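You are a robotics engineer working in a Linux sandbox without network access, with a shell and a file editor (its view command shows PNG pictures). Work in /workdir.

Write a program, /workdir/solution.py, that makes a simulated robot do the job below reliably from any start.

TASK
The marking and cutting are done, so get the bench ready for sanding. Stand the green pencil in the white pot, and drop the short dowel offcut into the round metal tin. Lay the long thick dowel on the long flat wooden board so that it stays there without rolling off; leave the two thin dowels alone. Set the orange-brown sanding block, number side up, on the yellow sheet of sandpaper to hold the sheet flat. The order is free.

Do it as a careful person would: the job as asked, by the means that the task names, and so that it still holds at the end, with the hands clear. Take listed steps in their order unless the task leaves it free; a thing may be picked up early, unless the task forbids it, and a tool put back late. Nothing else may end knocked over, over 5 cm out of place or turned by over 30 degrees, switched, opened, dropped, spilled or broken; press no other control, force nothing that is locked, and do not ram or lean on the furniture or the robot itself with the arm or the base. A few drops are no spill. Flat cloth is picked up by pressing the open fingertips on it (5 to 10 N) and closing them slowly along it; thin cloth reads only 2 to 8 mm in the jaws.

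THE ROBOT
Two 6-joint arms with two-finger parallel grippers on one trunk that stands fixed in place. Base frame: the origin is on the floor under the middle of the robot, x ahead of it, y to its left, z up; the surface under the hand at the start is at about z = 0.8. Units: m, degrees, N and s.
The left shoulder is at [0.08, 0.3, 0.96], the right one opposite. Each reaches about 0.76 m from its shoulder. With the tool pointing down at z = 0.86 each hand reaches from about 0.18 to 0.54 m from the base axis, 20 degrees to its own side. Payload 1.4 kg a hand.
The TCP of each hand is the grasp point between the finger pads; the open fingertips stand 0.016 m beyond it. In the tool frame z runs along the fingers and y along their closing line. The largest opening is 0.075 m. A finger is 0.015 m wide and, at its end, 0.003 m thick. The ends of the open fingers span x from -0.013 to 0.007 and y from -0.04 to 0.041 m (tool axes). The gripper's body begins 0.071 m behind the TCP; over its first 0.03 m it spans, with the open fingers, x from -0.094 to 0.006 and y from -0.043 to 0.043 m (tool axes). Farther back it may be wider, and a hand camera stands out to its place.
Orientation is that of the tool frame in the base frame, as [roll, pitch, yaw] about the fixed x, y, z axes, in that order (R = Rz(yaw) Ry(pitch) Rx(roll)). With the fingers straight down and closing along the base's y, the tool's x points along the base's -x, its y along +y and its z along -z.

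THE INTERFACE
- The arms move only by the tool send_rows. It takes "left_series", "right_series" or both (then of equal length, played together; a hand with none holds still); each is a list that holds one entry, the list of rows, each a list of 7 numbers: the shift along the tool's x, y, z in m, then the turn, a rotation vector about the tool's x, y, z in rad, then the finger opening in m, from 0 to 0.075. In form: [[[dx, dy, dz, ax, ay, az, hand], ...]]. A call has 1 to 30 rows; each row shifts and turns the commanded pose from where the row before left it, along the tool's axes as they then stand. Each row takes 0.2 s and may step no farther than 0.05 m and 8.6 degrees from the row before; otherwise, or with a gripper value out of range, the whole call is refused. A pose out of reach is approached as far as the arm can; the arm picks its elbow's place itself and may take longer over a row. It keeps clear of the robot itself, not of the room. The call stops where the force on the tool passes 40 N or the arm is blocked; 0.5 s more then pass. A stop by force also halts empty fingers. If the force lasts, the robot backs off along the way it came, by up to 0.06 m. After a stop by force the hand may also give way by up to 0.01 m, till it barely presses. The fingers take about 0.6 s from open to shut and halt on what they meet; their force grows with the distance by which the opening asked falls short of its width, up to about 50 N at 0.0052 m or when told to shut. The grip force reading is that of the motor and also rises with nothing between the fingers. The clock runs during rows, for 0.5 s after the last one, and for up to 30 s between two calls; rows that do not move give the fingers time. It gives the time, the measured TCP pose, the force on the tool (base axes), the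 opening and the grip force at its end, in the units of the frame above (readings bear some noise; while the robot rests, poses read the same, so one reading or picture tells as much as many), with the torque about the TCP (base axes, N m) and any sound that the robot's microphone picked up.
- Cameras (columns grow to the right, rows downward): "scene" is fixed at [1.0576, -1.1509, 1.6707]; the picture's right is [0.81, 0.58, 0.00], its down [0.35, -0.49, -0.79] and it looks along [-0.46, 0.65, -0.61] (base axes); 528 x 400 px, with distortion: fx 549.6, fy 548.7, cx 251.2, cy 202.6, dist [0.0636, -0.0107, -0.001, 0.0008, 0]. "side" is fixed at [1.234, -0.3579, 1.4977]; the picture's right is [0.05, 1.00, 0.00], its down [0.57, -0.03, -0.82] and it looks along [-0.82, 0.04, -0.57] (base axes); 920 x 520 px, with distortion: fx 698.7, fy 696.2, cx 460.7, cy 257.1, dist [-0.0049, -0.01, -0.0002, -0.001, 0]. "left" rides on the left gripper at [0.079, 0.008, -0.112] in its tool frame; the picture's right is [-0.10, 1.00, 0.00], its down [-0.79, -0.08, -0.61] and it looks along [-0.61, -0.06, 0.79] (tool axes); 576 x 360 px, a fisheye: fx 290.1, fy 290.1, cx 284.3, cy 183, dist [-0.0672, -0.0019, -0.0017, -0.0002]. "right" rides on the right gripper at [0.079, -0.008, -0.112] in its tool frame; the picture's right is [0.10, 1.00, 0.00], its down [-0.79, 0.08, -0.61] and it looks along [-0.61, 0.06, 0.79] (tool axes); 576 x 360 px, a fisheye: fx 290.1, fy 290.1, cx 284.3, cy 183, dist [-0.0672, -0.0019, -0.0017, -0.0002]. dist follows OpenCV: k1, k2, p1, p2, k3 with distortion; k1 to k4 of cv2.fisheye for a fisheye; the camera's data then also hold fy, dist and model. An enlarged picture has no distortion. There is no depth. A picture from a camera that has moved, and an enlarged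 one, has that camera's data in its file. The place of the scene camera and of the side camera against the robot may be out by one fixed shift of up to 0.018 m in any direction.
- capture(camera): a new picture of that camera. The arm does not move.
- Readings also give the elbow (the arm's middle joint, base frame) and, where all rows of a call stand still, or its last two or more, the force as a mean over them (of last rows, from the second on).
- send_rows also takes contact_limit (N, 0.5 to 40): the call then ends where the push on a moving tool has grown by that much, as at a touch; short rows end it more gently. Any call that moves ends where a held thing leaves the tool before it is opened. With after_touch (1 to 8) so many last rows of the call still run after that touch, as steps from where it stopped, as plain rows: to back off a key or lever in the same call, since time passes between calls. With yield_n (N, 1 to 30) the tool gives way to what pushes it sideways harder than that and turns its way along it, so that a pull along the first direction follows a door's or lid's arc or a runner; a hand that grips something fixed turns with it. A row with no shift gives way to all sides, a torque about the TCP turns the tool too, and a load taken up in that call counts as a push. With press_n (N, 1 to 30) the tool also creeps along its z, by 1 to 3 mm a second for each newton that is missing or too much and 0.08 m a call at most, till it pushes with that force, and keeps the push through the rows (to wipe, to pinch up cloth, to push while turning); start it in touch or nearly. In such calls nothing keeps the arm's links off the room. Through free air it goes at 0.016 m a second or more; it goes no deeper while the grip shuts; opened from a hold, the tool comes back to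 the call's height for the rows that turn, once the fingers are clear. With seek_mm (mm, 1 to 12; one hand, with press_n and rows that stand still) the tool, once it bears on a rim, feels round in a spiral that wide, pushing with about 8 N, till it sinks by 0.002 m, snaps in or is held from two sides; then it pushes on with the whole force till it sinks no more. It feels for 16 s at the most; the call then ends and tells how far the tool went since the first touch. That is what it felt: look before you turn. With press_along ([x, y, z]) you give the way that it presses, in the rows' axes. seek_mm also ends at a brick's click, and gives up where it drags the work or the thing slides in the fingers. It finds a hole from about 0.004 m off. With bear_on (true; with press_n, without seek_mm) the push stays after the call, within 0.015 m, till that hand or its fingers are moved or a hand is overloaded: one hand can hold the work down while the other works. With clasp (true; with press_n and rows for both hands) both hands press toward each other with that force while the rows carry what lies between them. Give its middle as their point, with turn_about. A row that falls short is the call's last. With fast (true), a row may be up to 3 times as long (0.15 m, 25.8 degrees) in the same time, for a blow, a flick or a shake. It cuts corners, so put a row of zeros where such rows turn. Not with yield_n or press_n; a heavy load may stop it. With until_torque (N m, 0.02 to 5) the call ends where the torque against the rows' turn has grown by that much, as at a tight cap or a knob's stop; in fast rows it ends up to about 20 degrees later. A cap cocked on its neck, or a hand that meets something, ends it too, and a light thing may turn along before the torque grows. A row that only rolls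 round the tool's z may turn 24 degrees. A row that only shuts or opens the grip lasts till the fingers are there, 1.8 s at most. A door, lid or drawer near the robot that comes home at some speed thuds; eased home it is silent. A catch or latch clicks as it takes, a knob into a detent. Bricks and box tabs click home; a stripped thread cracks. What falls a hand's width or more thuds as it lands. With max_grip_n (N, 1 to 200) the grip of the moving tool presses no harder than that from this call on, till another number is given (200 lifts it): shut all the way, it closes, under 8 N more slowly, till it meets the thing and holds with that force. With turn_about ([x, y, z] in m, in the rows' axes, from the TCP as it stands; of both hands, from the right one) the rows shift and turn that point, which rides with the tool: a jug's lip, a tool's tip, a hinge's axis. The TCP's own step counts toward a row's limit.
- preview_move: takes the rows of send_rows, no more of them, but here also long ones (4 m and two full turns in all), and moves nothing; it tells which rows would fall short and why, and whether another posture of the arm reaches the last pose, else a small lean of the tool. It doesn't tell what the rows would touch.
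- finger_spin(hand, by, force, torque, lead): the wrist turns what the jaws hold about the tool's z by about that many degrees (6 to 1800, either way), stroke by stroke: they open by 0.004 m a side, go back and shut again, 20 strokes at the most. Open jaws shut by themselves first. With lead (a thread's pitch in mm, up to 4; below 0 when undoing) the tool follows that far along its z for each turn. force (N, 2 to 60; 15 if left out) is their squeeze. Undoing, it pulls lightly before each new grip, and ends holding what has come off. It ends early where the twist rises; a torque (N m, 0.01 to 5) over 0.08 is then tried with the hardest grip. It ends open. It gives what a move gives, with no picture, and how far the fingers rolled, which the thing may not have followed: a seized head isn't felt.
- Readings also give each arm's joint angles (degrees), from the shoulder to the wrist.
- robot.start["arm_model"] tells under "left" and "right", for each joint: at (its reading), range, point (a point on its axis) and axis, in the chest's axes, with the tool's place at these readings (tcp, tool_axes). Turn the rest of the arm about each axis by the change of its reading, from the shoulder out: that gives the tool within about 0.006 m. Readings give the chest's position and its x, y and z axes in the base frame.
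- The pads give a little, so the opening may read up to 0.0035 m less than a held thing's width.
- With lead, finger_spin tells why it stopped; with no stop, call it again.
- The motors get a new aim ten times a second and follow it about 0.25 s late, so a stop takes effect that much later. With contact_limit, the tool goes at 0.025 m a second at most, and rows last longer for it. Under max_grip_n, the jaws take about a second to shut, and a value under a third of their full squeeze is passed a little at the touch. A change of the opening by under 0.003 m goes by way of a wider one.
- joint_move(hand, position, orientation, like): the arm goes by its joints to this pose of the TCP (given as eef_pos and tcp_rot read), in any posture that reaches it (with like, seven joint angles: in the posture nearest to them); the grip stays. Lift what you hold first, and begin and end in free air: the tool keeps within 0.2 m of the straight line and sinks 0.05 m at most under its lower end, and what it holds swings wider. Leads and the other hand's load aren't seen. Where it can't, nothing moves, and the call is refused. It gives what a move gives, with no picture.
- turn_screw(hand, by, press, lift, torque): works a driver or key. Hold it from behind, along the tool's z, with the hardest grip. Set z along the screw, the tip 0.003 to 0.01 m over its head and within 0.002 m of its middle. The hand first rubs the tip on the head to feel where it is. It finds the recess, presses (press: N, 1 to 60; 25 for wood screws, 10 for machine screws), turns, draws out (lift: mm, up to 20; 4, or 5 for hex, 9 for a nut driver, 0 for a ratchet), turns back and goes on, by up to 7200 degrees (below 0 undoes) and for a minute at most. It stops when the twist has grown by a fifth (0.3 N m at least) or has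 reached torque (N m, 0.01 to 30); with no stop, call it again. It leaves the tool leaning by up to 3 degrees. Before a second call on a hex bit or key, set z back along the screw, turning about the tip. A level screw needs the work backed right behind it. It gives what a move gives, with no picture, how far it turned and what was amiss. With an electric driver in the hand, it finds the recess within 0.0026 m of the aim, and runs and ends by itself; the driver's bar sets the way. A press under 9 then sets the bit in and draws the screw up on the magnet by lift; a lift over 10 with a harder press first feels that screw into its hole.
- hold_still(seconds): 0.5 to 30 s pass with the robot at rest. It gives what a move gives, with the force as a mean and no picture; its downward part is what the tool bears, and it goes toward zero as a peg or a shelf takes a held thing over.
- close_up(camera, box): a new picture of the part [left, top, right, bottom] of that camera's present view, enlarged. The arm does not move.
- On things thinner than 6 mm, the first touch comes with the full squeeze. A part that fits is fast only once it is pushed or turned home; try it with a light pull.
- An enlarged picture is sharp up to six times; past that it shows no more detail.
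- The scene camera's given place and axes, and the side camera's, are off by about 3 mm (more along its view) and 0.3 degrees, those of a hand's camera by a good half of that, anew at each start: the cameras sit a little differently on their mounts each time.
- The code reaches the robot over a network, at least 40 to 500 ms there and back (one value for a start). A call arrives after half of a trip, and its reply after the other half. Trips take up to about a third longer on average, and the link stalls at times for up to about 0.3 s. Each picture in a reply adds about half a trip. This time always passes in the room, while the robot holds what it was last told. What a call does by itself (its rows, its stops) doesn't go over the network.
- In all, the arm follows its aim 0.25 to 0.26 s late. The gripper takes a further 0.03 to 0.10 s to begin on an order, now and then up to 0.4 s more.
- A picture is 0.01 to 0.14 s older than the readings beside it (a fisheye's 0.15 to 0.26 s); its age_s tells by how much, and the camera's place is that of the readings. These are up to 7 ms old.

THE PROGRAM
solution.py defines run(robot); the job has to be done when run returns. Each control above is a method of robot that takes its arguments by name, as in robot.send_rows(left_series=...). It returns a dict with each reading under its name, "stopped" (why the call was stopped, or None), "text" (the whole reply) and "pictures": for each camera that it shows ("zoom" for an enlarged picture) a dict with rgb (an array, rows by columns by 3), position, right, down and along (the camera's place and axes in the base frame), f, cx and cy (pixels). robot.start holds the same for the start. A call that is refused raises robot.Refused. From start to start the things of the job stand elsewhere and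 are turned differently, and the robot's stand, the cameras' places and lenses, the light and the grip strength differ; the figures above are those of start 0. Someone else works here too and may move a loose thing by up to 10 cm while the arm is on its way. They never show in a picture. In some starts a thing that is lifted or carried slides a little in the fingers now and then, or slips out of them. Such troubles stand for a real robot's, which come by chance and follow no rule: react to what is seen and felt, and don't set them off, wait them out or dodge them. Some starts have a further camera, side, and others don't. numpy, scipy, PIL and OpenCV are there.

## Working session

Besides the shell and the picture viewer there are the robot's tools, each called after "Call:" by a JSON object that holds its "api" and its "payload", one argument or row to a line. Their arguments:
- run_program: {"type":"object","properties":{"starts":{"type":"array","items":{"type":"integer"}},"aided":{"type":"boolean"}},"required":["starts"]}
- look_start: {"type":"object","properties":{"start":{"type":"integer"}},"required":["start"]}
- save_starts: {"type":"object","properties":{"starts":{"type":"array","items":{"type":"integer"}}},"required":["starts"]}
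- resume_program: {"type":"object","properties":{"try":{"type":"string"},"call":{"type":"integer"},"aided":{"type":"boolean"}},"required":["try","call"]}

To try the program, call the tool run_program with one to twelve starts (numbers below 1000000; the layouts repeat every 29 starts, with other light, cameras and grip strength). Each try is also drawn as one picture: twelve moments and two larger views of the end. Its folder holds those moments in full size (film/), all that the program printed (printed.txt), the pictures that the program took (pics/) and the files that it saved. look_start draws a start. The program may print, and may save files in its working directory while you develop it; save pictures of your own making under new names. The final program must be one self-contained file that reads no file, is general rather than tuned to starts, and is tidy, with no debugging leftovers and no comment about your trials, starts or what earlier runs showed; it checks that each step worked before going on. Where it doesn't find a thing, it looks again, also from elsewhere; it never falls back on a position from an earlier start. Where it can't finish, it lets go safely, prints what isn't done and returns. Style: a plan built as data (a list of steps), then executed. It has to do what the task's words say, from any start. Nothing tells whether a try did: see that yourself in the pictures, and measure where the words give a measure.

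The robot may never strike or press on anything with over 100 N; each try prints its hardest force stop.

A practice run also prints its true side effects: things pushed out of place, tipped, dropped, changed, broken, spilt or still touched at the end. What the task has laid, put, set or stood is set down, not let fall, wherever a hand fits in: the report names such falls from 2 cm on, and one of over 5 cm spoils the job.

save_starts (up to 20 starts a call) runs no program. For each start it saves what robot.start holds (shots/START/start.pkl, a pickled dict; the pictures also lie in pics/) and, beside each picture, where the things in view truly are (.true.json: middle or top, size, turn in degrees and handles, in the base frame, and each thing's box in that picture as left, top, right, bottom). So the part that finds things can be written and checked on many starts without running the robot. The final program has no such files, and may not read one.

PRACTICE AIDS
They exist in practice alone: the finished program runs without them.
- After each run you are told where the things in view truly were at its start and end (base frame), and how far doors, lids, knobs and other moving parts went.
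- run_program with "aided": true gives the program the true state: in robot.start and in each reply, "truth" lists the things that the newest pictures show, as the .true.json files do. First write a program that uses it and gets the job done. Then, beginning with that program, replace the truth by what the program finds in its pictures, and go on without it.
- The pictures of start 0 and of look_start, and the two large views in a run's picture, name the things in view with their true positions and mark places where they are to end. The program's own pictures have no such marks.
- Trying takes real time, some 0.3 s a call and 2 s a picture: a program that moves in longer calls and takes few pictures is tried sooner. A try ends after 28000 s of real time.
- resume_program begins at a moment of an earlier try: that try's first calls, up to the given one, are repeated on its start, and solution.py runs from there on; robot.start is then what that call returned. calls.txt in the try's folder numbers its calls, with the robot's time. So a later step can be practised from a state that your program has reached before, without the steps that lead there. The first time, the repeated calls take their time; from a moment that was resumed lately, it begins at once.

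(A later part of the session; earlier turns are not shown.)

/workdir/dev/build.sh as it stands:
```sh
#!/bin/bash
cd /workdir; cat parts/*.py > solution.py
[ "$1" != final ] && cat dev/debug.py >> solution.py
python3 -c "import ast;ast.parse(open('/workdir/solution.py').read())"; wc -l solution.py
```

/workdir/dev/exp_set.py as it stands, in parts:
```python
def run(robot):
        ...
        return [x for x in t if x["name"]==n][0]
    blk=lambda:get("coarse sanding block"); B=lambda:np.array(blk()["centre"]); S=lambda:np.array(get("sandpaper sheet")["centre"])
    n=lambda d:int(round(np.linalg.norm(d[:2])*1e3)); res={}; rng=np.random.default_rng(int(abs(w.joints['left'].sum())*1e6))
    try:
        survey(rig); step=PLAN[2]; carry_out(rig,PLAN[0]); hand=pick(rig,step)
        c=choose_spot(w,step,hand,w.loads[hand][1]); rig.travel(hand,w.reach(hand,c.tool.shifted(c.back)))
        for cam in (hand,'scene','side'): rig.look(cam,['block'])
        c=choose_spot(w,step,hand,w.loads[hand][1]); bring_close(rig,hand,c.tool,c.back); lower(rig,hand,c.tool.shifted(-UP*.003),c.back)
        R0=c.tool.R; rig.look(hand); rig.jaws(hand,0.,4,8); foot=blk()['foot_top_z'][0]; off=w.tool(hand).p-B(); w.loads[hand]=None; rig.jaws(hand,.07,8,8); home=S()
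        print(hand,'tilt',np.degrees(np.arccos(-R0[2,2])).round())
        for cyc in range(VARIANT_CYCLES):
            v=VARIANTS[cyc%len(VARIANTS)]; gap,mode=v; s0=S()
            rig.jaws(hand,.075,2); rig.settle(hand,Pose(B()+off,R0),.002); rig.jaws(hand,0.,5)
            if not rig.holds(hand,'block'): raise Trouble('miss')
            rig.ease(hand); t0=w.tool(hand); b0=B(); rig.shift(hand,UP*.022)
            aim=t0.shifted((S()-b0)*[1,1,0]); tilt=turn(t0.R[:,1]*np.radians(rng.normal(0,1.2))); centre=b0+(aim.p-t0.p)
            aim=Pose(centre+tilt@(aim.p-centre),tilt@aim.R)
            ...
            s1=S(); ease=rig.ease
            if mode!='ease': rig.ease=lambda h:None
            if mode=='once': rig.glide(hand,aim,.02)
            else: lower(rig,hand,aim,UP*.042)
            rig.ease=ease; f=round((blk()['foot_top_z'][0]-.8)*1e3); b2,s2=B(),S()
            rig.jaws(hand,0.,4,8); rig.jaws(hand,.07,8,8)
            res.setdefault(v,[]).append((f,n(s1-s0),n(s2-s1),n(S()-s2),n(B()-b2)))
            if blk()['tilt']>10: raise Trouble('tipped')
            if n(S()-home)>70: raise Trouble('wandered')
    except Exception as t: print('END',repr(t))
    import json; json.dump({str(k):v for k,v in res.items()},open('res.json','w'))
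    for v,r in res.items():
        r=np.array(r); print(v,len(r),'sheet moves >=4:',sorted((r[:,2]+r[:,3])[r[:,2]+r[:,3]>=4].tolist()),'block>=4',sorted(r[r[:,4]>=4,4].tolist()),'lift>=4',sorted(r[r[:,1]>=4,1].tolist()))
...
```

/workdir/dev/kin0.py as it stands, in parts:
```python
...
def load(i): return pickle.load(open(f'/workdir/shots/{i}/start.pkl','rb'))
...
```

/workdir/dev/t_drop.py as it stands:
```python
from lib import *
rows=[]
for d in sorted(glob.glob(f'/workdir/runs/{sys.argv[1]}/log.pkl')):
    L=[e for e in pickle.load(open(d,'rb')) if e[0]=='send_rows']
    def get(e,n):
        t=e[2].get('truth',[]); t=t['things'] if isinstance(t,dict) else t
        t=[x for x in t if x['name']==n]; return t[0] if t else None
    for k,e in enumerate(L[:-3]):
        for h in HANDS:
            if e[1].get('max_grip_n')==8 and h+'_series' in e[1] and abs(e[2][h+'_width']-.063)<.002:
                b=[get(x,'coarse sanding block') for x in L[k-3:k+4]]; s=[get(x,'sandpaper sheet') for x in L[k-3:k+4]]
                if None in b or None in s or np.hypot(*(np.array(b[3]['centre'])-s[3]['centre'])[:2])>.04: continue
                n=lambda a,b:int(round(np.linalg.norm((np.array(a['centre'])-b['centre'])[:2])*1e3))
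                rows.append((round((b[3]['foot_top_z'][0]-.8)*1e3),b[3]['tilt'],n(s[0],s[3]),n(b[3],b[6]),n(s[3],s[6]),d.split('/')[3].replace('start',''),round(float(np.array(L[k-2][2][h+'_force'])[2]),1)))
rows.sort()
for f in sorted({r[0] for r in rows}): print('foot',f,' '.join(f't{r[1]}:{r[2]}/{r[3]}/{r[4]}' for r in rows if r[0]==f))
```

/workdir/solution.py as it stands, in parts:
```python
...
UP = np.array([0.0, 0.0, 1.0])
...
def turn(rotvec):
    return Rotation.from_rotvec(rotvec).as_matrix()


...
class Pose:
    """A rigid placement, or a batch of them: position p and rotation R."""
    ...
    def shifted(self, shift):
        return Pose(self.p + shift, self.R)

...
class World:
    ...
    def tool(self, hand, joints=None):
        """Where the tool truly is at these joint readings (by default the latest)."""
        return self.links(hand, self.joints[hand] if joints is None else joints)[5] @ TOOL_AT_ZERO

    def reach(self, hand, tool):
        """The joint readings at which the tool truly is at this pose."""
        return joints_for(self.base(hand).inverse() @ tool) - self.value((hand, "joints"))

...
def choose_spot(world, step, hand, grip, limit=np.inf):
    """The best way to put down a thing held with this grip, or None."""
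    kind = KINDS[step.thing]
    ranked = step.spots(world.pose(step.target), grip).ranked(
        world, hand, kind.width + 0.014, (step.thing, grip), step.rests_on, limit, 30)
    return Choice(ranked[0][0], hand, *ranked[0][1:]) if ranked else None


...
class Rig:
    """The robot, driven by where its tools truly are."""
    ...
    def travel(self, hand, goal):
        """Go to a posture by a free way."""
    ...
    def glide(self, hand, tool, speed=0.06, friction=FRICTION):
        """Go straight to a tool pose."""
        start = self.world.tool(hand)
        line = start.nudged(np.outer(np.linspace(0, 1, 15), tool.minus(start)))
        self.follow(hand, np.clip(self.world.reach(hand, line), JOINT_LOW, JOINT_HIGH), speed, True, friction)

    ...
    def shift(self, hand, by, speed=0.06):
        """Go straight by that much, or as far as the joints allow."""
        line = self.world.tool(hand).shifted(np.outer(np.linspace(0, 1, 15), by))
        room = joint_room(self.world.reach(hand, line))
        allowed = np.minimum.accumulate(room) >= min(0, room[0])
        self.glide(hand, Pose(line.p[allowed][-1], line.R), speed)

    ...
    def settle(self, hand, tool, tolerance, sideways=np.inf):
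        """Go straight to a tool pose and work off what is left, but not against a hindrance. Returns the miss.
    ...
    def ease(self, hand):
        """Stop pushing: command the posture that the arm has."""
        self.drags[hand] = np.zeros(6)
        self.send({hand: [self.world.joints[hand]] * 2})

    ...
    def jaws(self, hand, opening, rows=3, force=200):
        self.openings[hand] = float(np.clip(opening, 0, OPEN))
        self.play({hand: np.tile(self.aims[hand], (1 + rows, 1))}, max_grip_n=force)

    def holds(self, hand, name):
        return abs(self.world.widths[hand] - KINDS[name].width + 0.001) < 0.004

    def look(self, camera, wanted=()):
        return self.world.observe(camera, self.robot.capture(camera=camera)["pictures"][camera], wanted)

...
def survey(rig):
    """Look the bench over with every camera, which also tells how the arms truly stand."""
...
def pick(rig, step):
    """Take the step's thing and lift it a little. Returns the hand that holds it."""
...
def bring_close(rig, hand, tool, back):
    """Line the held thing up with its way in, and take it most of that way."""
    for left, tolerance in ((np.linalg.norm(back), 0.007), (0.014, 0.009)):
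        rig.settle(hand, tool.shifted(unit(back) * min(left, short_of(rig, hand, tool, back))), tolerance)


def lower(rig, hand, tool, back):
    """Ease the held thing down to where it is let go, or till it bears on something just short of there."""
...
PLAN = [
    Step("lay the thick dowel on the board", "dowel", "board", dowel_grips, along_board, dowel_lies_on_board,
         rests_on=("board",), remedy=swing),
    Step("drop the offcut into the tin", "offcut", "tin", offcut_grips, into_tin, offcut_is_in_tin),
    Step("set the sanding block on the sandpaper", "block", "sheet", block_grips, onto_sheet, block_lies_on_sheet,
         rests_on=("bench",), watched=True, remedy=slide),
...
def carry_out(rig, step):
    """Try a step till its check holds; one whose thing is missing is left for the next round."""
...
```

Call:
{"api": "resume_program", "payload": {
  "try": "039_start345",
  "call": 116,
  "aided": true
}}

```text
start 345: the program ran to its end; ended at 246 s after 6 calls; force stops 0; side effects: coarse sanding block was let fall 3 cm into its place; picture: runs/040_start345/film.png
truly, at the start (base frame, m): pencil middle [0.456, -0.341, 0.804], turned 100.0 degrees; pen pot middle [0.501, -0.674, 0.85], turned 143.0 degrees; dowel end middle [0.551, -0.482, 0.815], turned 37.0 degrees; scrap tin middle [0.571, -0.369, 0.835], turned 12.0 degrees; thick four-spot dowel middle [0.387, -0.355, 0.816], turned 91.0 degrees; backer board top top [0.281, -0.382, 0.838], turned 93.0 degrees; coarse sanding block middle [0.568, 0.092, 0.816], turned -151.0 degrees; sandpaper sheet middle [0.52, -0.16, 0.8], its own corners [[0.599, -0.204, 0.8], [0.579, -0.091, 0.8], [0.441, -0.115, 0.8], [0.461, -0.229, 0.8]], 100% lying open; tape measure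 middle [0.29, 0.27, 0.833], turned 110.0 degrees; sander switch middle [0.401, 0.457, 0.887], slid to 0.0 (shut 0.0, open 0.016); palm sander middle [0.365, 0.474, 0.867], turned 164.0 degrees; battery pack middle [0.289, 0.518, 0.885], turned 162.0 degrees; fine sanding block middle [0.65, 0.28, 0.816], turned 82.0 degrees; backer board middle [0.281, -0.382, 0.819], turned 93.0 degrees; cordless drill middle [0.349, -0.908, 0.936], turned -62.0 degrees; drill direction switch middle [0.351, -0.9, 0.962], slid to 0.006 (shut -0.006, open 0.006)
truly, at the end (base frame, m): pencil middle [0.456, -0.341, 0.804], turned 100.0 degrees; pen pot middle [0.501, -0.674, 0.85], turned 143.0 degrees; dowel end middle [0.587, -0.39, 0.819], turned 50.0 degrees; scrap tin middle [0.571, -0.369, 0.835], turned 12.0 degrees; thick four-spot dowel middle [0.281, -0.381, 0.854], turned 93.0 degrees; backer board top top [0.281, -0.382, 0.838], turned 93.0 degrees; coarse sanding block middle [0.504, -0.161, 0.816], turned -168.0 degrees; sandpaper sheet middle [0.52, -0.16, 0.8], its own corners [[0.598, -0.205, 0.8], [0.578, -0.091, 0.8], [0.441, -0.116, 0.801], [0.461, -0.229, 0.8]], 100% lying open; tape measure middle [0.29, 0.27, 0.833], turned 110.0 degrees; thin dowel middle [0.697, -0.29, 0.808], turned 90.0 degrees; sander switch middle [0.401, 0.457, 0.887], slid to 0.0 (shut 0.0, open 0.016); palm sander middle [0.365, 0.474, 0.867], turned 164.0 degrees; battery pack middle [0.289, 0.518, 0.885], turned 162.0 degrees; thin dowel middle [0.736, -0.32, 0.808], turned 90.0 degrees; backer board middle [0.281, -0.382, 0.819], turned 93.0 degrees; fine sanding block middle [0.65, 0.28, 0.816], turned 82.0 degrees
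truly, parts that move: sander switch slides from 0 (shut) to 16 (open) mm: 0 at the start, 0 to 0 on the way, 0 at the end; drill direction switch slides from -6 (shut) to 6 (open) mm: 6 at the start, 6 to 6 on the way, 6 at the end
start 242.0 0.0635 ([0.513, -0.161, 0.822], 1, [0.805, 0.838]) {'centre': [0.52, -0.16, 0.8]}
open 243.5 0.0703 ([0.504, -0.161, 0.816], 0, [0.8, 0.832]) {'centre': [0.52, -0.16, 0.8]}
cap None None ([0.504, -0.161, 0.816], 0, [0.8, 0.832]) {'centre': [0.52, -0.16, 0.8]}
cap None None ([0.504, -0.161, 0.816], 0, [0.8, 0.832]) {'centre': [0.52, -0.16, 0.8]}
cap None None ([0.504, -0.161, 0.816], 0, [0.8, 0.832]) {'centre': [0.52, -0.16, 0.8]}
cap None None ([0.504, -0.161, 0.816], 0, [0.8, 0.832]) {'centre': [0.52, -0.16, 0.8]}
cap None None ([0.504, -0.161, 0.816], 0, [0.8, 0.832]) {'centre': [0.52, -0.16, 0.8]}
```

```bash
cd /workdir; cp dev/final_b.py solution.py; md5sum solution.py
```

```text
8ea10f30c001e2492242cf444d0b6012  solution.py
```

```bash
cd /workdir; export OPENBLAS_NUM_THREADS=1; ls -d runs/03[0-3]* | tr '\n' ' '; echo; python3 - <<'E'
import json,glob,collections
D=collections.defaultdict(list)
for f in glob.glob('/workdir/runs/03[0-3]*/res.json'):
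    for k,v in json.load(open(f)).items():
        for r in v: D[r[0]].append((k,r))
for f in sorted(D):
    v=D[f]; print('foot',f,'n',len(v),collections.Counter(k for k,r in v).most_common(),'\n    big:',[(k,r[2:]) for k,r in v if max(r[2:])>=4])
E
python3 dev/t_drop.py '0[012]*' | cut -c1-900; cat dev/exp_release.py | head -50
```

```text
runs/030_start328 runs/031_start328 runs/032_start328 runs/033_start228 runs/033_start229 runs/033_start231 runs/033_start235 runs/033_start236 runs/033_start270 
foot 0 n 96 [("(-2, 'keep')", 29), ("(-2, 'ease')", 27), ("(-6, 'once')", 27), ("(3, 'ease')", 13)] 
    big: [("(3, 'ease')", [10, 10, 0]), ("(-2, 'ease')", [4, 0, 0]), ("(-2, 'ease')", [1, 4, 58]), ("(-2, 'ease')", [9, 0, 0]), ("(-2, 'ease')", [4, 1, 1]), ("(-2, 'keep')", [4, 1, 3]), ("(-2, 'keep')", [5, 0, 7]), ("(-2, 'keep')", [17, 1, 2]), ("(-2, 'keep')", [1, 3, 4]), ("(-2, 'keep')", [1, 1, 4]), ("(-2, 'keep')", [7, 1, 1]), ("(-6, 'once')", [4, 1, 1]), ("(-6, 'once')", [7, 1, 1]), ("(-6, 'once')", [8, 1, 1]), ("(-6, 'once')", [4, 2, 1]), ("(-6, 'once')", [2, 5, 4]), ("(-6, 'once')", [8, 1, 2]), ("(-6, 'once')", [4, 1, 0]), ("(-6, 'once')", [5, 3, 2]), ("(-6, 'once')", [3, 4, 71]), ("(-2, 'keep')", [0, 0, 7]), ("(-2, 'ease')", [5, 1, 1]), ("(-2, 'ease')", [5, 1, 0]), ("(-2, 'keep')", [6, 0, 0]), ("(-6, 'once')", [6, 3, 2]), ("(-6, 'once')", [5, 3, 31]), ("(-2, 'keep')", [2, 3, 7]), ("(-2, 'keep')", [1, 1, 7]), ("(-2, 'ease')", [2, 12, 5])]
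foot 1 n 6 [("(3, 'ease')", 4), ("(-2, 'keep')", 1), ("(-2, 'ease')", 1)] 
    big: []
foot 2 n 4 [("(3, 'ease')", 3), ("(-2, 'ease')", 1)] 
    big: [("(3, 'ease')", [0, 4, 4])]
foot 3 n 3 [("(3, 'ease')", 3)] 
    big: []
foot 4 n 5 [("(3, 'ease')", 5)] 
    big: [("(3, 'ease')", [0, 1, 9]), ("(3, 'ease')", [0, 1, 9]), ("(3, 'ease')", [0, 2, 11])]
foot 5 n 4 [("(3, 'ease')", 2), ("(-2, 'ease')", 2)] 
    big: []
foot 6 n 2 [("(-6, 'once')", 1), ("(3, 'ease')", 1)] 
    big: []
foot 8 n 1 [("(3, 'ease')", 1)] 
    big: []

def _truth(rig):
    r=_LOG[-1][2] if _LOG[-1][0]!='look' else _LOG[-2][2]
    t=[t for t in r.get('truth',[]) if t['name']=='coarse sanding block']; return t[0] if t else None
def _exp(robot):
    rig=Rig(robot); survey(rig); w=rig.world; step=PLAN[2]; carry_out(rig,PLAN[0]); res={k:[] for k in 'ABC'}; hand=None
    def rows(hand,op,n,**k):
        rig.openings[hand]=op; r=robot.send_rows(**{hand+'_series':[[[0,0,0,0,0,0,op]]*n]},**k); rig.note(r); return r
    for cyc in range(45):
        v='ABC'[cyc%3]
        try:
            if hand is None:
                hand=pick(rig,step); c=choose_spot(w,step,hand,w.loads[hand][1]); rig.travel(hand,w.reach(hand,c.tool.shifted(c.back))); lower(rig,hand,c.tool,c.back); rig.look('scene')
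                tool=c.tool; w.lose_hold(hand); rows(hand,.075,5); rig.look('scene')
            r=rows(hand,0.,8,max_grip_n=12 if v=='B' else 200); g=r[hand+'_grasp_force']
            if not rig.holds(hand,'block'): raise Trouble('miss')
            rig.shift(hand,UP*.015); lower(rig,hand,tool,UP*.015); a=_truth(rig)
            rows(hand,.075 if v=='C' else .070,8); b=_truth(rig); d=np.linalg.norm((np.array(b['centre'])-a['centre'])[:2])*1e3
            res[v].append(int(round(d)))
            if d>6 or b.get('tilt',0)>10: print('kick',v,cyc,a,b,g); raise Trouble('kick')
        except Trouble as t:
            print(t); 
            if hand: rows(hand,.075,5,max_grip_n=200)
            clear_hands(rig); hand=None
            if 'cannot' in str(t): break
    print(res, 'tool tilt',np.degrees(np.arccos(-tool.R[2,2])).round())
_run=_expTraceback (most recent call last):
  File "/workdir/dev/t_drop.py", line 4, in <module>
    L=[e for e in pickle.load(open(d,'rb')) if e[0]=='send_rows']
                                               ~^^^
KeyError: 0
```

```bash
cd /workdir; cat > dev/exp_set2.py <<'E'

def run(robot):
    rig=Rig(robot); w=rig.world; last=[robot.start]; on=rig.note
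    def note(r): last[0]=r; on(r)
    rig.note=note
    def get(n): return [x for x in last[0]["truth"] if x["name"]==n][0]
    blk=lambda:get("coarse sanding block"); B=lambda:np.array(blk()["centre"]); S=lambda:np.array(get("sandpaper sheet")["centre"])
    n=lambda d:int(round(np.linalg.norm(d[:2])*1e3)); res=[]; rng=np.random.default_rng(int(abs(w.joints['left'].sum())*1e6)); tilt0=None; end=''
    try:
        survey(rig); step=PLAN[2]; carry_out(rig,PLAN[0]); hand=pick(rig,step)
        c=choose_spot(w,step,hand,w.loads[hand][1]); rig.travel(hand,w.reach(hand,c.tool.shifted(c.back)))
        for cam in (hand,'scene'): rig.look(cam,['block'])
        c=choose_spot(w,step,hand,w.loads[hand][1]); bring_close(rig,hand,c.tool,c.back); lower(rig,hand,c.tool,c.back)
        R0=c.tool.R; rig.look(hand); rig.jaws(hand,0.,4,8); off=w.tool(hand).p-B()+UP*RAISE; w.loads[hand]=None; rig.jaws(hand,.07,8,8); home=S()
        tilt0=float(np.degrees(np.arccos(-R0[2,2])).round()); first=rng.integers(len(VARIANTS))
        for cyc in range(CYCLES):
            v=VARIANTS[(cyc+first)%len(VARIANTS)]; s0=S()
            try:
                rig.jaws(hand,.075,2); rig.settle(hand,Pose(B()+off,R0),.002); rig.jaws(hand,0.,5)
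                if not rig.holds(hand,'block'): raise ValueError('miss')
                rig.ease(hand); t0=w.tool(hand); b0=B(); rig.shift(hand,UP*.022)
                aim=t0.shifted((S()-b0)*[1,1,0]); tilt=turn(t0.R[:,1]*np.radians(rng.normal(0,1.)))
                centre=b0+(aim.p-t0.p); aim=Pose(centre+tilt@(aim.p-centre),tilt@aim.R)
                rig.settle(hand,aim.shifted(UP*.02),.003); rig.settle(hand,aim.shifted(UP*.014),.009)
                if not rig.holds(hand,'block'): continue
                dz=(B()[2]-.8165)-(w.tool(hand).p[2]-aim.p[2]); aim=aim.shifted(UP*(rng.normal(0,.0015)-dz))
                s1=S(); b1=B(); go(rig,hand,aim,v)
                f=round((blk()['foot_top_z'][0]-.8)*1e3); b2,s2,y2=B(),S(),blk()['yaw']
                rig.jaws(hand,.067 if v=='B' else .07,8,8)
                res.append((v,f,n(s1-s0),n(s2-s1),n(S()-s2),n(B()-b2),round(abs((blk()['yaw']-y2+180)%360-180)),blk()['tilt'],n(b2-b1)))
            except Trouble as t: end+='!'; continue
            if blk()['tilt']>10: raise ValueError('tipped '+v)
            if n(S()-home)>90: raise ValueError('wandered')
    except Exception as t: end+=repr(t)
    import json; json.dump(dict(tilt=tilt0,res=res),open('res2.json','w')); print(tilt0,len(res),end)
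def go(rig,hand,aim,v):
    if v in 'AB': lower(rig,hand,aim.shifted(UP*.003),UP*.042); rig.jaws(hand,0.,4,8)
    if v=='C': lower(rig,hand,aim.shifted(UP*.005),UP*.042); rig.jaws(hand,0.,4,2); rig.glide(hand,rig.world.tool(hand).shifted(-UP*.008),.008)
    if v=='D': lower(rig,hand,aim.shifted(-UP*.002),UP*.042); rig.jaws(hand,0.,4,8)
VARIANTS='ABCD'; CYCLES=64; RAISE=.008
E
cat > dev/t_set2.py <<'E'
import json,glob,sys,collections,numpy as np
D=collections.defaultdict(list)
for f in glob.glob(f'/workdir/runs/{sys.argv[1]}*/res2.json'):
    for r in json.load(open(f))['res']: D[r[0]].append(r[1:])
for v in sorted(D):
    r=np.array(D[v]); big=lambda x:sorted(x[x>=5].tolist())
    print(v,len(r),'foot',dict(sorted(collections.Counter(r[:,0].tolist()).items())),'\n  sheet lowering',big(r[:,2]),'\n  sheet release',big(r[:,3]),'\n  block release (foot)',sorted((int(a),int(f)) for a,f in zip(r[:,4],r[:,0]) if a>=5),'yaw',big(r[:,5]),'tipped',int((r[:,6]>10).sum()))
E
dev/build.sh final; cat dev/exp_set2.py >> solution.py
```

```text
1837 solution.py
```

Call:
{"api": "run_program", "payload": {
  "starts": [345,335,348,352,355,347],
  "aided": true
}}

```text
start 345: the program ran to its end; ended at 1126 s after 702 calls; force stops 0; side effects: sanding block tipped; picture: runs/041_start345/film.png
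truly, at the start (base frame, m): pencil middle [0.456, -0.341, 0.804], turned 100.0 degrees; pen pot middle [0.501, -0.674, 0.85], turned 143.0 degrees; dowel end middle [0.551, -0.482, 0.815], turned 37.0 degrees; scrap tin middle [0.571, -0.369, 0.835], turned 12.0 degrees; thick four-spot dowel middle [0.387, -0.355, 0.816], turned 91.0 degrees; backer board top top [0.281, -0.382, 0.838], turned 93.0 degrees; coarse sanding block middle [0.568, 0.092, 0.816], turned -151.0 degrees; sandpaper sheet middle [0.52, -0.16, 0.8], its own corners [[0.599, -0.204, 0.8], [0.579, -0.091, 0.8], [0.441, -0.115, 0.8], [0.461, -0.229, 0.8]], 100% lying open; tape measure middle [0.29, 0.27, 0.833], turned 110.0 degrees; sander switch middle [0.401, 0.457, 0.887], slid to 0.0 (shut 0.0, open 0.016); palm sander middle [0.365, 0.474, 0.867], turned 164.0 degrees; battery pack middle [0.289, 0.518, 0.885], turned 162.0 degrees; fine sanding block middle [0.65, 0.28, 0.816], turned 82.0 degrees; backer board middle [0.281, -0.382, 0.819], turned 93.0 degrees; cordless drill middle [0.349, -0.908, 0.936], turned -62.0 degrees; drill direction switch middle [0.351, -0.9, 0.962], slid to 0.006 (shut -0.006, open 0.006)
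truly, at the end (base frame, m): pencil middle [0.456, -0.341, 0.804], turned 100.0 degrees; pen pot middle [0.501, -0.674, 0.85], turned 143.0 degrees; dowel end middle [0.551, -0.482, 0.815], turned 37.0 degrees; scrap tin middle [0.571, -0.369, 0.835], turned 12.0 degrees; thick four-spot dowel middle [0.281, -0.381, 0.854], turned 93.0 degrees; backer board top top [0.281, -0.382, 0.838], turned 93.0 degrees; coarse sanding block middle [0.516, -0.145, 0.832], turned -176.0 degrees; sandpaper sheet middle [0.519, -0.148, 0.8], its own corners [[0.589, -0.205, 0.8], [0.588, -0.09, 0.8], [0.448, -0.091, 0.801], [0.449, -0.206, 0.8]], 100% lying open; tape measure middle [0.29, 0.27, 0.833], turned 110.0 degrees; thin dowel middle [0.697, -0.29, 0.808], turned 90.0 degrees; palm sander middle [0.365, 0.474, 0.867], turned 164.0 degrees; thin dowel middle [0.736, -0.32, 0.808], turned 90.0 degrees; backer board middle [0.281, -0.382, 0.819], turned 93.0 degrees; fine sanding block middle [0.65, 0.28, 0.816], turned 82.0 degrees
truly, parts that move: sander switch slides from 0 (shut) to 16 (open) mm: 0 at the start, 0 to 0 on the way, 0 at the end; drill direction switch slides from -6 (shut) to 6 (open) mm: 6 at the start, 6 to 6 on the way, 6 at the end
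40.0 51 ValueError('tipped C')

start 335: the program ran to its end; ended at 472 s after 307 calls; force stops 0; side effects: sanding block tipped; picture: runs/041_start335/film.png
truly, at the start (base frame, m): pencil middle [0.512, -0.416, 0.804], turned -106.0 degrees; pen pot middle [0.622, -0.64, 0.85], turned -112.0 degrees; dowel end middle [0.683, -0.431, 0.815], turned 58.0 degrees; scrap tin middle [0.635, -0.307, 0.835], turned -127.0 degrees; thick four-spot dowel middle [0.45, -0.38, 0.816], turned 90.0 degrees; backer board top top [0.331, -0.382, 0.838], turned 93.0 degrees; coarse sanding block middle [0.488, 0.088, 0.816], turned -6.0 degrees; sandpaper sheet middle [0.57, -0.16, 0.8], its own corners [[0.649, -0.204, 0.8], [0.629, -0.091, 0.8], [0.491, -0.115, 0.8], [0.511, -0.229, 0.8]], 100% lying open; tape measure middle [0.34, 0.27, 0.833], turned 110.0 degrees; sander switch middle [0.451, 0.457, 0.887], slid to 0.0 (shut 0.0, open 0.016); palm sander middle [0.415, 0.474, 0.867], turned 164.0 degrees; battery pack middle [0.339, 0.518, 0.885], turned 162.0 degrees; backer board middle [0.331, -0.382, 0.819], turned 93.0 degrees; fine sanding block middle [0.7, 0.28, 0.816], turned 82.0 degrees; cordless drill middle [0.399, -0.908, 0.936], turned -62.0 degrees; battery pack middle [0.398, -0.906, 0.823], turned -62.0 degrees
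truly, at the end (base frame, m): pencil middle [0.512, -0.416, 0.804], turned -106.0 degrees; pen pot middle [0.622, -0.64, 0.85], turned -112.0 degrees; dowel end middle [0.683, -0.431, 0.815], turned 58.0 degrees; scrap tin middle [0.635, -0.307, 0.835], turned -127.0 degrees; thick four-spot dowel middle [0.332, -0.384, 0.854], turned 93.0 degrees; backer board top top [0.331, -0.382, 0.838], turned 93.0 degrees; coarse sanding block middle [0.522, -0.124, 0.86], turned 41.0 degrees; sandpaper sheet middle [0.539, -0.127, 0.8], its own corners [[0.63, -0.136, 0.8], [0.566, -0.04, 0.8], [0.449, -0.118, 0.801], [0.513, -0.213, 0.8]], 100% lying open; backer board middle [0.331, -0.382, 0.819], turned 93.0 degrees; thin dowel middle [0.747, -0.29, 0.808], turned 90.0 degrees; thin dowel middle [0.786, -0.32, 0.808], turned 90.0 degrees; tape measure middle [0.34, 0.27, 0.833], turned 110.0 degrees; fine sanding block middle [0.7, 0.28, 0.816], turned 82.0 degrees
truly, parts that move: sander switch slides from 0 (shut) to 16 (open) mm: 0 at the start, 0 to 0 on the way, 0 at the end; drill direction switch slides from -6 (shut) to 6 (open) mm: 6 at the start, 6 to 6 on the way, 6 at the end
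51.0 15 !ValueError('tipped A')

start 348: the program ran to its end; ended at 563 s after 373 calls; force stops 0; side effects: sanding block tipped; sandpaper was pushed out of place; sanding block is still touched; picture: runs/041_start348/film.png
truly, at the start (base frame, m): pencil middle [0.525, -0.286, 0.804], turned -82.0 degrees; pen pot middle [0.561, -0.638, 0.85], turned -158.0 degrees; dowel end middle [0.548, -0.509, 0.815], turned -111.0 degrees; scrap tin middle [0.623, -0.327, 0.835], turned -22.0 degrees; thick four-spot dowel middle [0.45, -0.33, 0.816], turned 90.0 degrees; backer board top top [0.331, -0.332, 0.838], turned 93.0 degrees; coarse sanding block middle [0.553, 0.095, 0.816], turned 18.0 degrees; sandpaper sheet middle [0.57, -0.11, 0.8], its own corners [[0.649, -0.154, 0.8], [0.629, -0.041, 0.8], [0.491, -0.065, 0.8], [0.511, -0.179, 0.8]], 100% lying open; tape measure middle [0.34, 0.32, 0.833], turned 110.0 degrees; backer board middle [0.331, -0.332, 0.819], turned 93.0 degrees; sander switch middle [0.451, 0.507, 0.887], slid to 0.0 (shut 0.0, open 0.016); palm sander middle [0.415, 0.524, 0.867], turned 164.0 degrees; battery pack middle [0.339, 0.568, 0.885], turned 162.0 degrees; fine sanding block middle [0.7, 0.33, 0.816], turned 82.0 degrees; thin dowel middle [0.747, -0.24, 0.808], turned 90.0 degrees; thin dowel middle [0.786, -0.27, 0.808], turned 90.0 degrees
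truly, at the end (base frame, m): pencil middle [0.525, -0.287, 0.804], turned -82.0 degrees; pen pot middle [0.561, -0.638, 0.85], turned -158.0 degrees; dowel end middle [0.548, -0.509, 0.815], turned -111.0 degrees; scrap tin middle [0.623, -0.327, 0.835], turned -22.0 degrees; thick four-spot dowel middle [0.331, -0.332, 0.854], turned 93.0 degrees; backer board top top [0.331, -0.332, 0.838], turned 93.0 degrees; coarse sanding block middle [0.526, -0.138, 0.832], turned 11.0 degrees; sandpaper sheet middle [0.509, -0.141, 0.8], its own corners [[0.6, -0.145, 0.8], [0.53, -0.053, 0.8], [0.419, -0.138, 0.8], [0.489, -0.23, 0.8]], 100% lying open; tape measure middle [0.34, 0.32, 0.833], turned 110.0 degrees; backer board middle [0.331, -0.332, 0.819], turned 93.0 degrees; thin dowel middle [0.747, -0.24, 0.808], turned 90.0 degrees; sander switch middle [0.451, 0.507, 0.887], slid to 0.0 (shut 0.0, open 0.016); thin dowel middle [0.786, -0.27, 0.808], turned 90.0 degrees; battery pack middle [0.339, 0.568, 0.885], turned 162.0 degrees; palm sander middle [0.415, 0.524, 0.867], turned 164.0 degrees
truly, parts that move: sander switch slides from 0 (shut) to 16 (open) mm: 0 at the start, 0 to 0 on the way, 0 at the end; drill direction switch slides from -6 (shut) to 6 (open) mm: 6 at the start, 6 to 6 on the way, 6 at the end
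40.0 24 ValueError('tipped A')

start 352: the program ran to its end; ended at 637 s after 384 calls; force stops 0; side effects: sandpaper was pushed out of place; sanding block is still touched; picture: runs/041_start352/film.png
truly, at the start (base frame, m): pencil middle [0.466, -0.316, 0.804], turned -90.0 degrees; pen pot middle [0.539, -0.66, 0.85], turned 46.0 degrees; dowel end middle [0.525, -0.365, 0.815], turned 159.0 degrees; scrap tin middle [0.603, -0.263, 0.835], turned -56.0 degrees; thick four-spot dowel middle [0.4, -0.33, 0.816], turned 90.0 degrees; backer board top top [0.281, -0.332, 0.838], turned 93.0 degrees; coarse sanding block middle [0.473, 0.158, 0.816], turned 4.0 degrees; sandpaper sheet middle [0.52, -0.11, 0.8], its own corners [[0.599, -0.154, 0.8], [0.579, -0.041, 0.8], [0.441, -0.065, 0.8], [0.461, -0.179, 0.8]], 100% lying open; tape measure middle [0.29, 0.32, 0.833], turned 110.0 degrees; backer board middle [0.281, -0.332, 0.819], turned 93.0 degrees; sander switch middle [0.401, 0.507, 0.887], slid to 0.0 (shut 0.0, open 0.016); palm sander middle [0.365, 0.524, 0.867], turned 164.0 degrees; fine sanding block middle [0.65, 0.33, 0.816], turned 82.0 degrees; battery pack middle [0.289, 0.568, 0.885], turned 162.0 degrees; thin dowel middle [0.697, -0.24, 0.808], turned 90.0 degrees; thin dowel middle [0.736, -0.27, 0.808], turned 90.0 degrees
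truly, at the end (base frame, m): pencil middle [0.466, -0.316, 0.804], turned -90.0 degrees; pen pot middle [0.539, -0.66, 0.85], turned 46.0 degrees; dowel end middle [0.525, -0.365, 0.815], turned 159.0 degrees; scrap tin middle [0.603, -0.263, 0.835], turned -56.0 degrees; thick four-spot dowel middle [0.281, -0.332, 0.854], turned 93.0 degrees; backer board top top [0.281, -0.332, 0.838], turned 93.0 degrees; coarse sanding block middle [0.468, -0.095, 0.834], turned -7.0 degrees; sandpaper sheet middle [0.462, -0.092, 0.8], its own corners [[0.539, -0.14, 0.8], [0.523, -0.026, 0.8], [0.385, -0.045, 0.8], [0.4, -0.159, 0.8]], 100% lying open; backer board middle [0.281, -0.332, 0.819], turned 93.0 degrees; thin dowel middle [0.697, -0.24, 0.808], turned 90.0 degrees; thin dowel middle [0.736, -0.27, 0.808], turned 90.0 degrees; tape measure middle [0.29, 0.32, 0.833], turned 110.0 degrees
truly, parts that move: sander switch slides from 0 (shut) to 16 (open) mm: 0 at the start, 0 to 0 on the way, 0 at the end; drill direction switch slides from -6 (shut) to 6 (open) mm: 6 at the start, 6 to 6 on the way, 6 at the end
40.0 21 !!ValueError('tipped B')

start 355: the program ran to its end; ended at 233 s after 140 calls; force stops 0; side effects: sanding block is still touched; picture: runs/041_start355/film.png
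truly, at the start (base frame, m): pencil middle [0.484, -0.411, 0.804], turned 74.0 degrees; pen pot middle [0.549, -0.708, 0.85], turned 169.0 degrees; dowel end middle [0.536, -0.529, 0.815], turned 25.0 degrees; scrap tin middle [0.593, -0.436, 0.835], turned 179.0 degrees; thick four-spot dowel middle [0.4, -0.43, 0.816], turned 90.0 degrees; backer board top top [0.281, -0.432, 0.838], turned 93.0 degrees; coarse sanding block middle [0.496, 0.008, 0.816], turned 11.0 degrees; sandpaper sheet middle [0.52, -0.21, 0.8], its own corners [[0.599, -0.254, 0.8], [0.579, -0.141, 0.8], [0.441, -0.165, 0.8], [0.461, -0.279, 0.8]], 100% lying open; sander switch middle [0.401, 0.407, 0.887], slid to 0.0 (shut 0.0, open 0.016); palm sander middle [0.365, 0.424, 0.867], turned 164.0 degrees; tape measure middle [0.29, 0.22, 0.833], turned 110.0 degrees; battery pack middle [0.289, 0.468, 0.885], turned 162.0 degrees; backer board middle [0.281, -0.432, 0.819], turned 93.0 degrees; fine sanding block middle [0.65, 0.23, 0.816], turned 82.0 degrees; cordless drill middle [0.349, -0.958, 0.936], turned -62.0 degrees; battery pack middle [0.348, -0.956, 0.823], turned -62.0 degrees
truly, at the end (base frame, m): pencil middle [0.484, -0.411, 0.804], turned 74.0 degrees; pen pot middle [0.549, -0.708, 0.85], turned 169.0 degrees; dowel end middle [0.536, -0.529, 0.815], turned 25.0 degrees; scrap tin middle [0.593, -0.436, 0.835], turned 179.0 degrees; thick four-spot dowel middle [0.281, -0.43, 0.854], turned 93.0 degrees; backer board top top [0.281, -0.432, 0.838], turned 93.0 degrees; coarse sanding block middle [0.521, -0.209, 0.831], turned 12.0 degrees; sandpaper sheet middle [0.523, -0.21, 0.8], its own corners [[0.603, -0.253, 0.8], [0.581, -0.14, 0.8], [0.443, -0.167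, 0.8], [0.465, -0.28, 0.8]], 100% lying open; sander switch middle [0.401, 0.407, 0.887], slid to 0.0 (shut 0.0, open 0.016); thin dowel middle [0.697, -0.34, 0.808], turned 90.0 degrees; battery pack middle [0.289, 0.468, 0.885], turned 162.0 degrees; tape measure middle [0.29, 0.22, 0.833], turned 110.0 degrees; palm sander middle [0.365, 0.424, 0.867], turned 164.0 degrees; thin dowel middle [0.736, -0.37, 0.808], turned 90.0 degrees; backer board middle [0.281, -0.432, 0.819], turned 93.0 degrees; fine sanding block middle [0.65, 0.23, 0.816], turned 82.0 degrees
truly, parts that move: sander switch slides from 0 (shut) to 16 (open) mm: 0 at the start, 0 to 0 on the way, 0 at the end; drill direction switch slides from -6 (shut) to 6 (open) mm: 6 at the start, 6 to 6 on the way, 6 at the end
15.0 4 ValueError('tipped B')

start 347: the program ran to its end; ended at 891 s after 580 calls; force stops 0; side effects: sanding block tipped; sandpaper was pushed out of place; coarse sanding block was let fall 4 cm into its place; picture: runs/041_start347/film.png
truly, at the start (base frame, m): pencil middle [0.501, -0.429, 0.804], turned 85.0 degrees; pen pot middle [0.644, -0.598, 0.85], turned 96.0 degrees; dowel end middle [0.571, -0.594, 0.815], turned 84.0 degrees; scrap tin middle [0.619, -0.363, 0.835], turned 53.0 degrees; thick four-spot dowel middle [0.45, -0.38, 0.816], turned 90.0 degrees; backer board top top [0.331, -0.382, 0.838], turned 93.0 degrees; coarse sanding block middle [0.526, 0.036, 0.816], turned 90.0 degrees; sandpaper sheet middle [0.57, -0.16, 0.8], its own corners [[0.649, -0.204, 0.8], [0.629, -0.091, 0.8], [0.491, -0.115, 0.8], [0.511, -0.229, 0.8]], 100% lying open; tape measure middle [0.34, 0.27, 0.833], turned 110.0 degrees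; sander switch middle [0.451, 0.457, 0.887], slid to 0.0 (shut 0.0, open 0.016); palm sander middle [0.415, 0.474, 0.867], turned 164.0 degrees; battery pack middle [0.339, 0.518, 0.885], turned 162.0 degrees; backer board middle [0.331, -0.382, 0.819], turned 93.0 degrees; fine sanding block middle [0.7, 0.28, 0.816], turned 82.0 degrees; cordless drill middle [0.399, -0.908, 0.936], turned -62.0 degrees; battery pack middle [0.398, -0.906, 0.823], turned -62.0 degrees
truly, at the end (base frame, m): pencil middle [0.506, -0.372, 0.804], turned 85.0 degrees; pen pot middle [0.644, -0.598, 0.85], turned 96.0 degrees; dowel end middle [0.571, -0.594, 0.815], turned 84.0 degrees; scrap tin middle [0.619, -0.363, 0.835], turned 53.0 degrees; thick four-spot dowel middle [0.331, -0.383, 0.854], turned 93.0 degrees; backer board top top [0.331, -0.382, 0.838], turned 93.0 degrees; coarse sanding block middle [0.565, -0.135, 0.832], turned 27.0 degrees; sandpaper sheet middle [0.519, -0.173, 0.8], its own corners [[0.594, -0.225, 0.8], [0.585, -0.11, 0.8], [0.445, -0.121, 0.8], [0.454, -0.236, 0.8]], 100% lying open; tape measure middle [0.34, 0.27, 0.833], turned 110.0 degrees; thin dowel middle [0.747, -0.29, 0.808], turned 90.0 degrees; battery pack middle [0.339, 0.518, 0.885], turned 162.0 degrees; backer board middle [0.331, -0.382, 0.819], turned 93.0 degrees; palm sander middle [0.415, 0.474, 0.867], turned 164.0 degrees; thin dowel middle [0.786, -0.32, 0.808], turned 90.0 degrees
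truly, parts that move: sander switch slides from 0 (shut) to 16 (open) mm: 0 at the start, 0 to 0 on the way, 0 at the end; drill direction switch slides from -6 (shut) to 6 (open) mm: 6 at the start, 6 to 6 on the way, 6 at the end
39.0 40 ValueError('tipped C')
```

```bash
cd /workdir; cp dev/final_b.py solution.py; python3 dev/t_set2.py 041
```

```text
A 40 foot {0: 17, 1: 11, 2: 4, 3: 1, 4: 5, 5: 2} 
  sheet lowering [] 
  sheet release [5, 6, 6, 6] 
  block release (foot) [(5, 3), (6, 4), (7, 4), (8, 0), (12, 1), (15, 2), (19, 0)] yaw [8, 62] tipped 2
B 39 foot {0: 16, 1: 8, 2: 5, 3: 5, 4: 1, 5: 2, 6: 1, 8: 1} 
  sheet lowering [] 
  sheet release [6, 9, 9] 
  block release (foot) [(6, 3), (7, 3), (11, 2), (37, 0)] yaw [5] tipped 2
C 38 foot {0: 36, 3: 1, 4: 1} 
  sheet lowering [] 
  sheet release [11] 
  block release (foot) [(61, 0)] yaw [6, 17] tipped 2
D 38 foot {0: 26, 1: 10, 2: 2} 
  sheet lowering [5] 
  sheet release [6] 
  block release (foot) [(7, 2), (86, 0)] yaw [20] tipped 0
```

```bash
cd /workdir; md5sum solution.py dev/final_b.py; wc -l parts/*.py; ls; ls dev | head -100
```

```text
8ea10f30c001e2492242cf444d0b6012  solution.py
8ea10f30c001e2492242cf444d0b6012  dev/final_b.py
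  142 parts/10_geometry.py
   86 parts/20_robot.py
  278 parts/30_vision.py
  392 parts/40_world.py
  353 parts/50_planning.py
  164 parts/60_rig.py
  422 parts/70_job.py
 1837 total
__pycache__
dev
parts
parts_v1
parts_v2
parts_v3
parts_v4
parts_v5
parts_v6
parts_v7
parts_v8
parts_v9
pics
runs
shots
solution.py
start0
viz
V.pkl
build.sh
cam0.py
col0.pkl
col0.py
core0.py
debug.py
e.py
ed.py
err0.pkl
err0.py
err1.py
err2.py
err3.py
exhead.py
exp_dow.py
exp_dow2.py
exp_lag.py
exp_release.py
exp_set.py
exp_set2.py
final_a.py
final_b.py
fp.txt
fr0.py
fr1.py
fr2.py
hack_back.py
kin.py
kin0.py
lib.py
mc1.txt
mc2.txt
mont.py
pm.py
pnp.pkl
pnp.py
reach.py
s1.txt
s2.txt
sh.sh
t_a.py
t_ax.py
t_b.py
t_bl.py
t_c.py
t_cal.py
t_cl.py
t_clasp.py
t_d.py
t_dl.py
t_drop.py
t_e.py
t_f.py
t_find.py
t_fp.py
t_g.py
t_h.py
t_held.py
t_l.py
t_lag.py
t_log.py
t_m.py
t_mc.py
t_mc2.py
t_ms.py
t_on.py
t_on2.py
t_over.py
t_plan.py
t_push.py
t_r.py
t_r2.py
t_reg.py
t_rel.py
t_rows.py
t_s2.py
t_set2.py
t_sheet.py
t_skew.py
t_sl.py
t_slip.py
t_survey.py
t_sw.py
t_tape.py
t_tmp.py
tab.py
tr.py
vv.py
```

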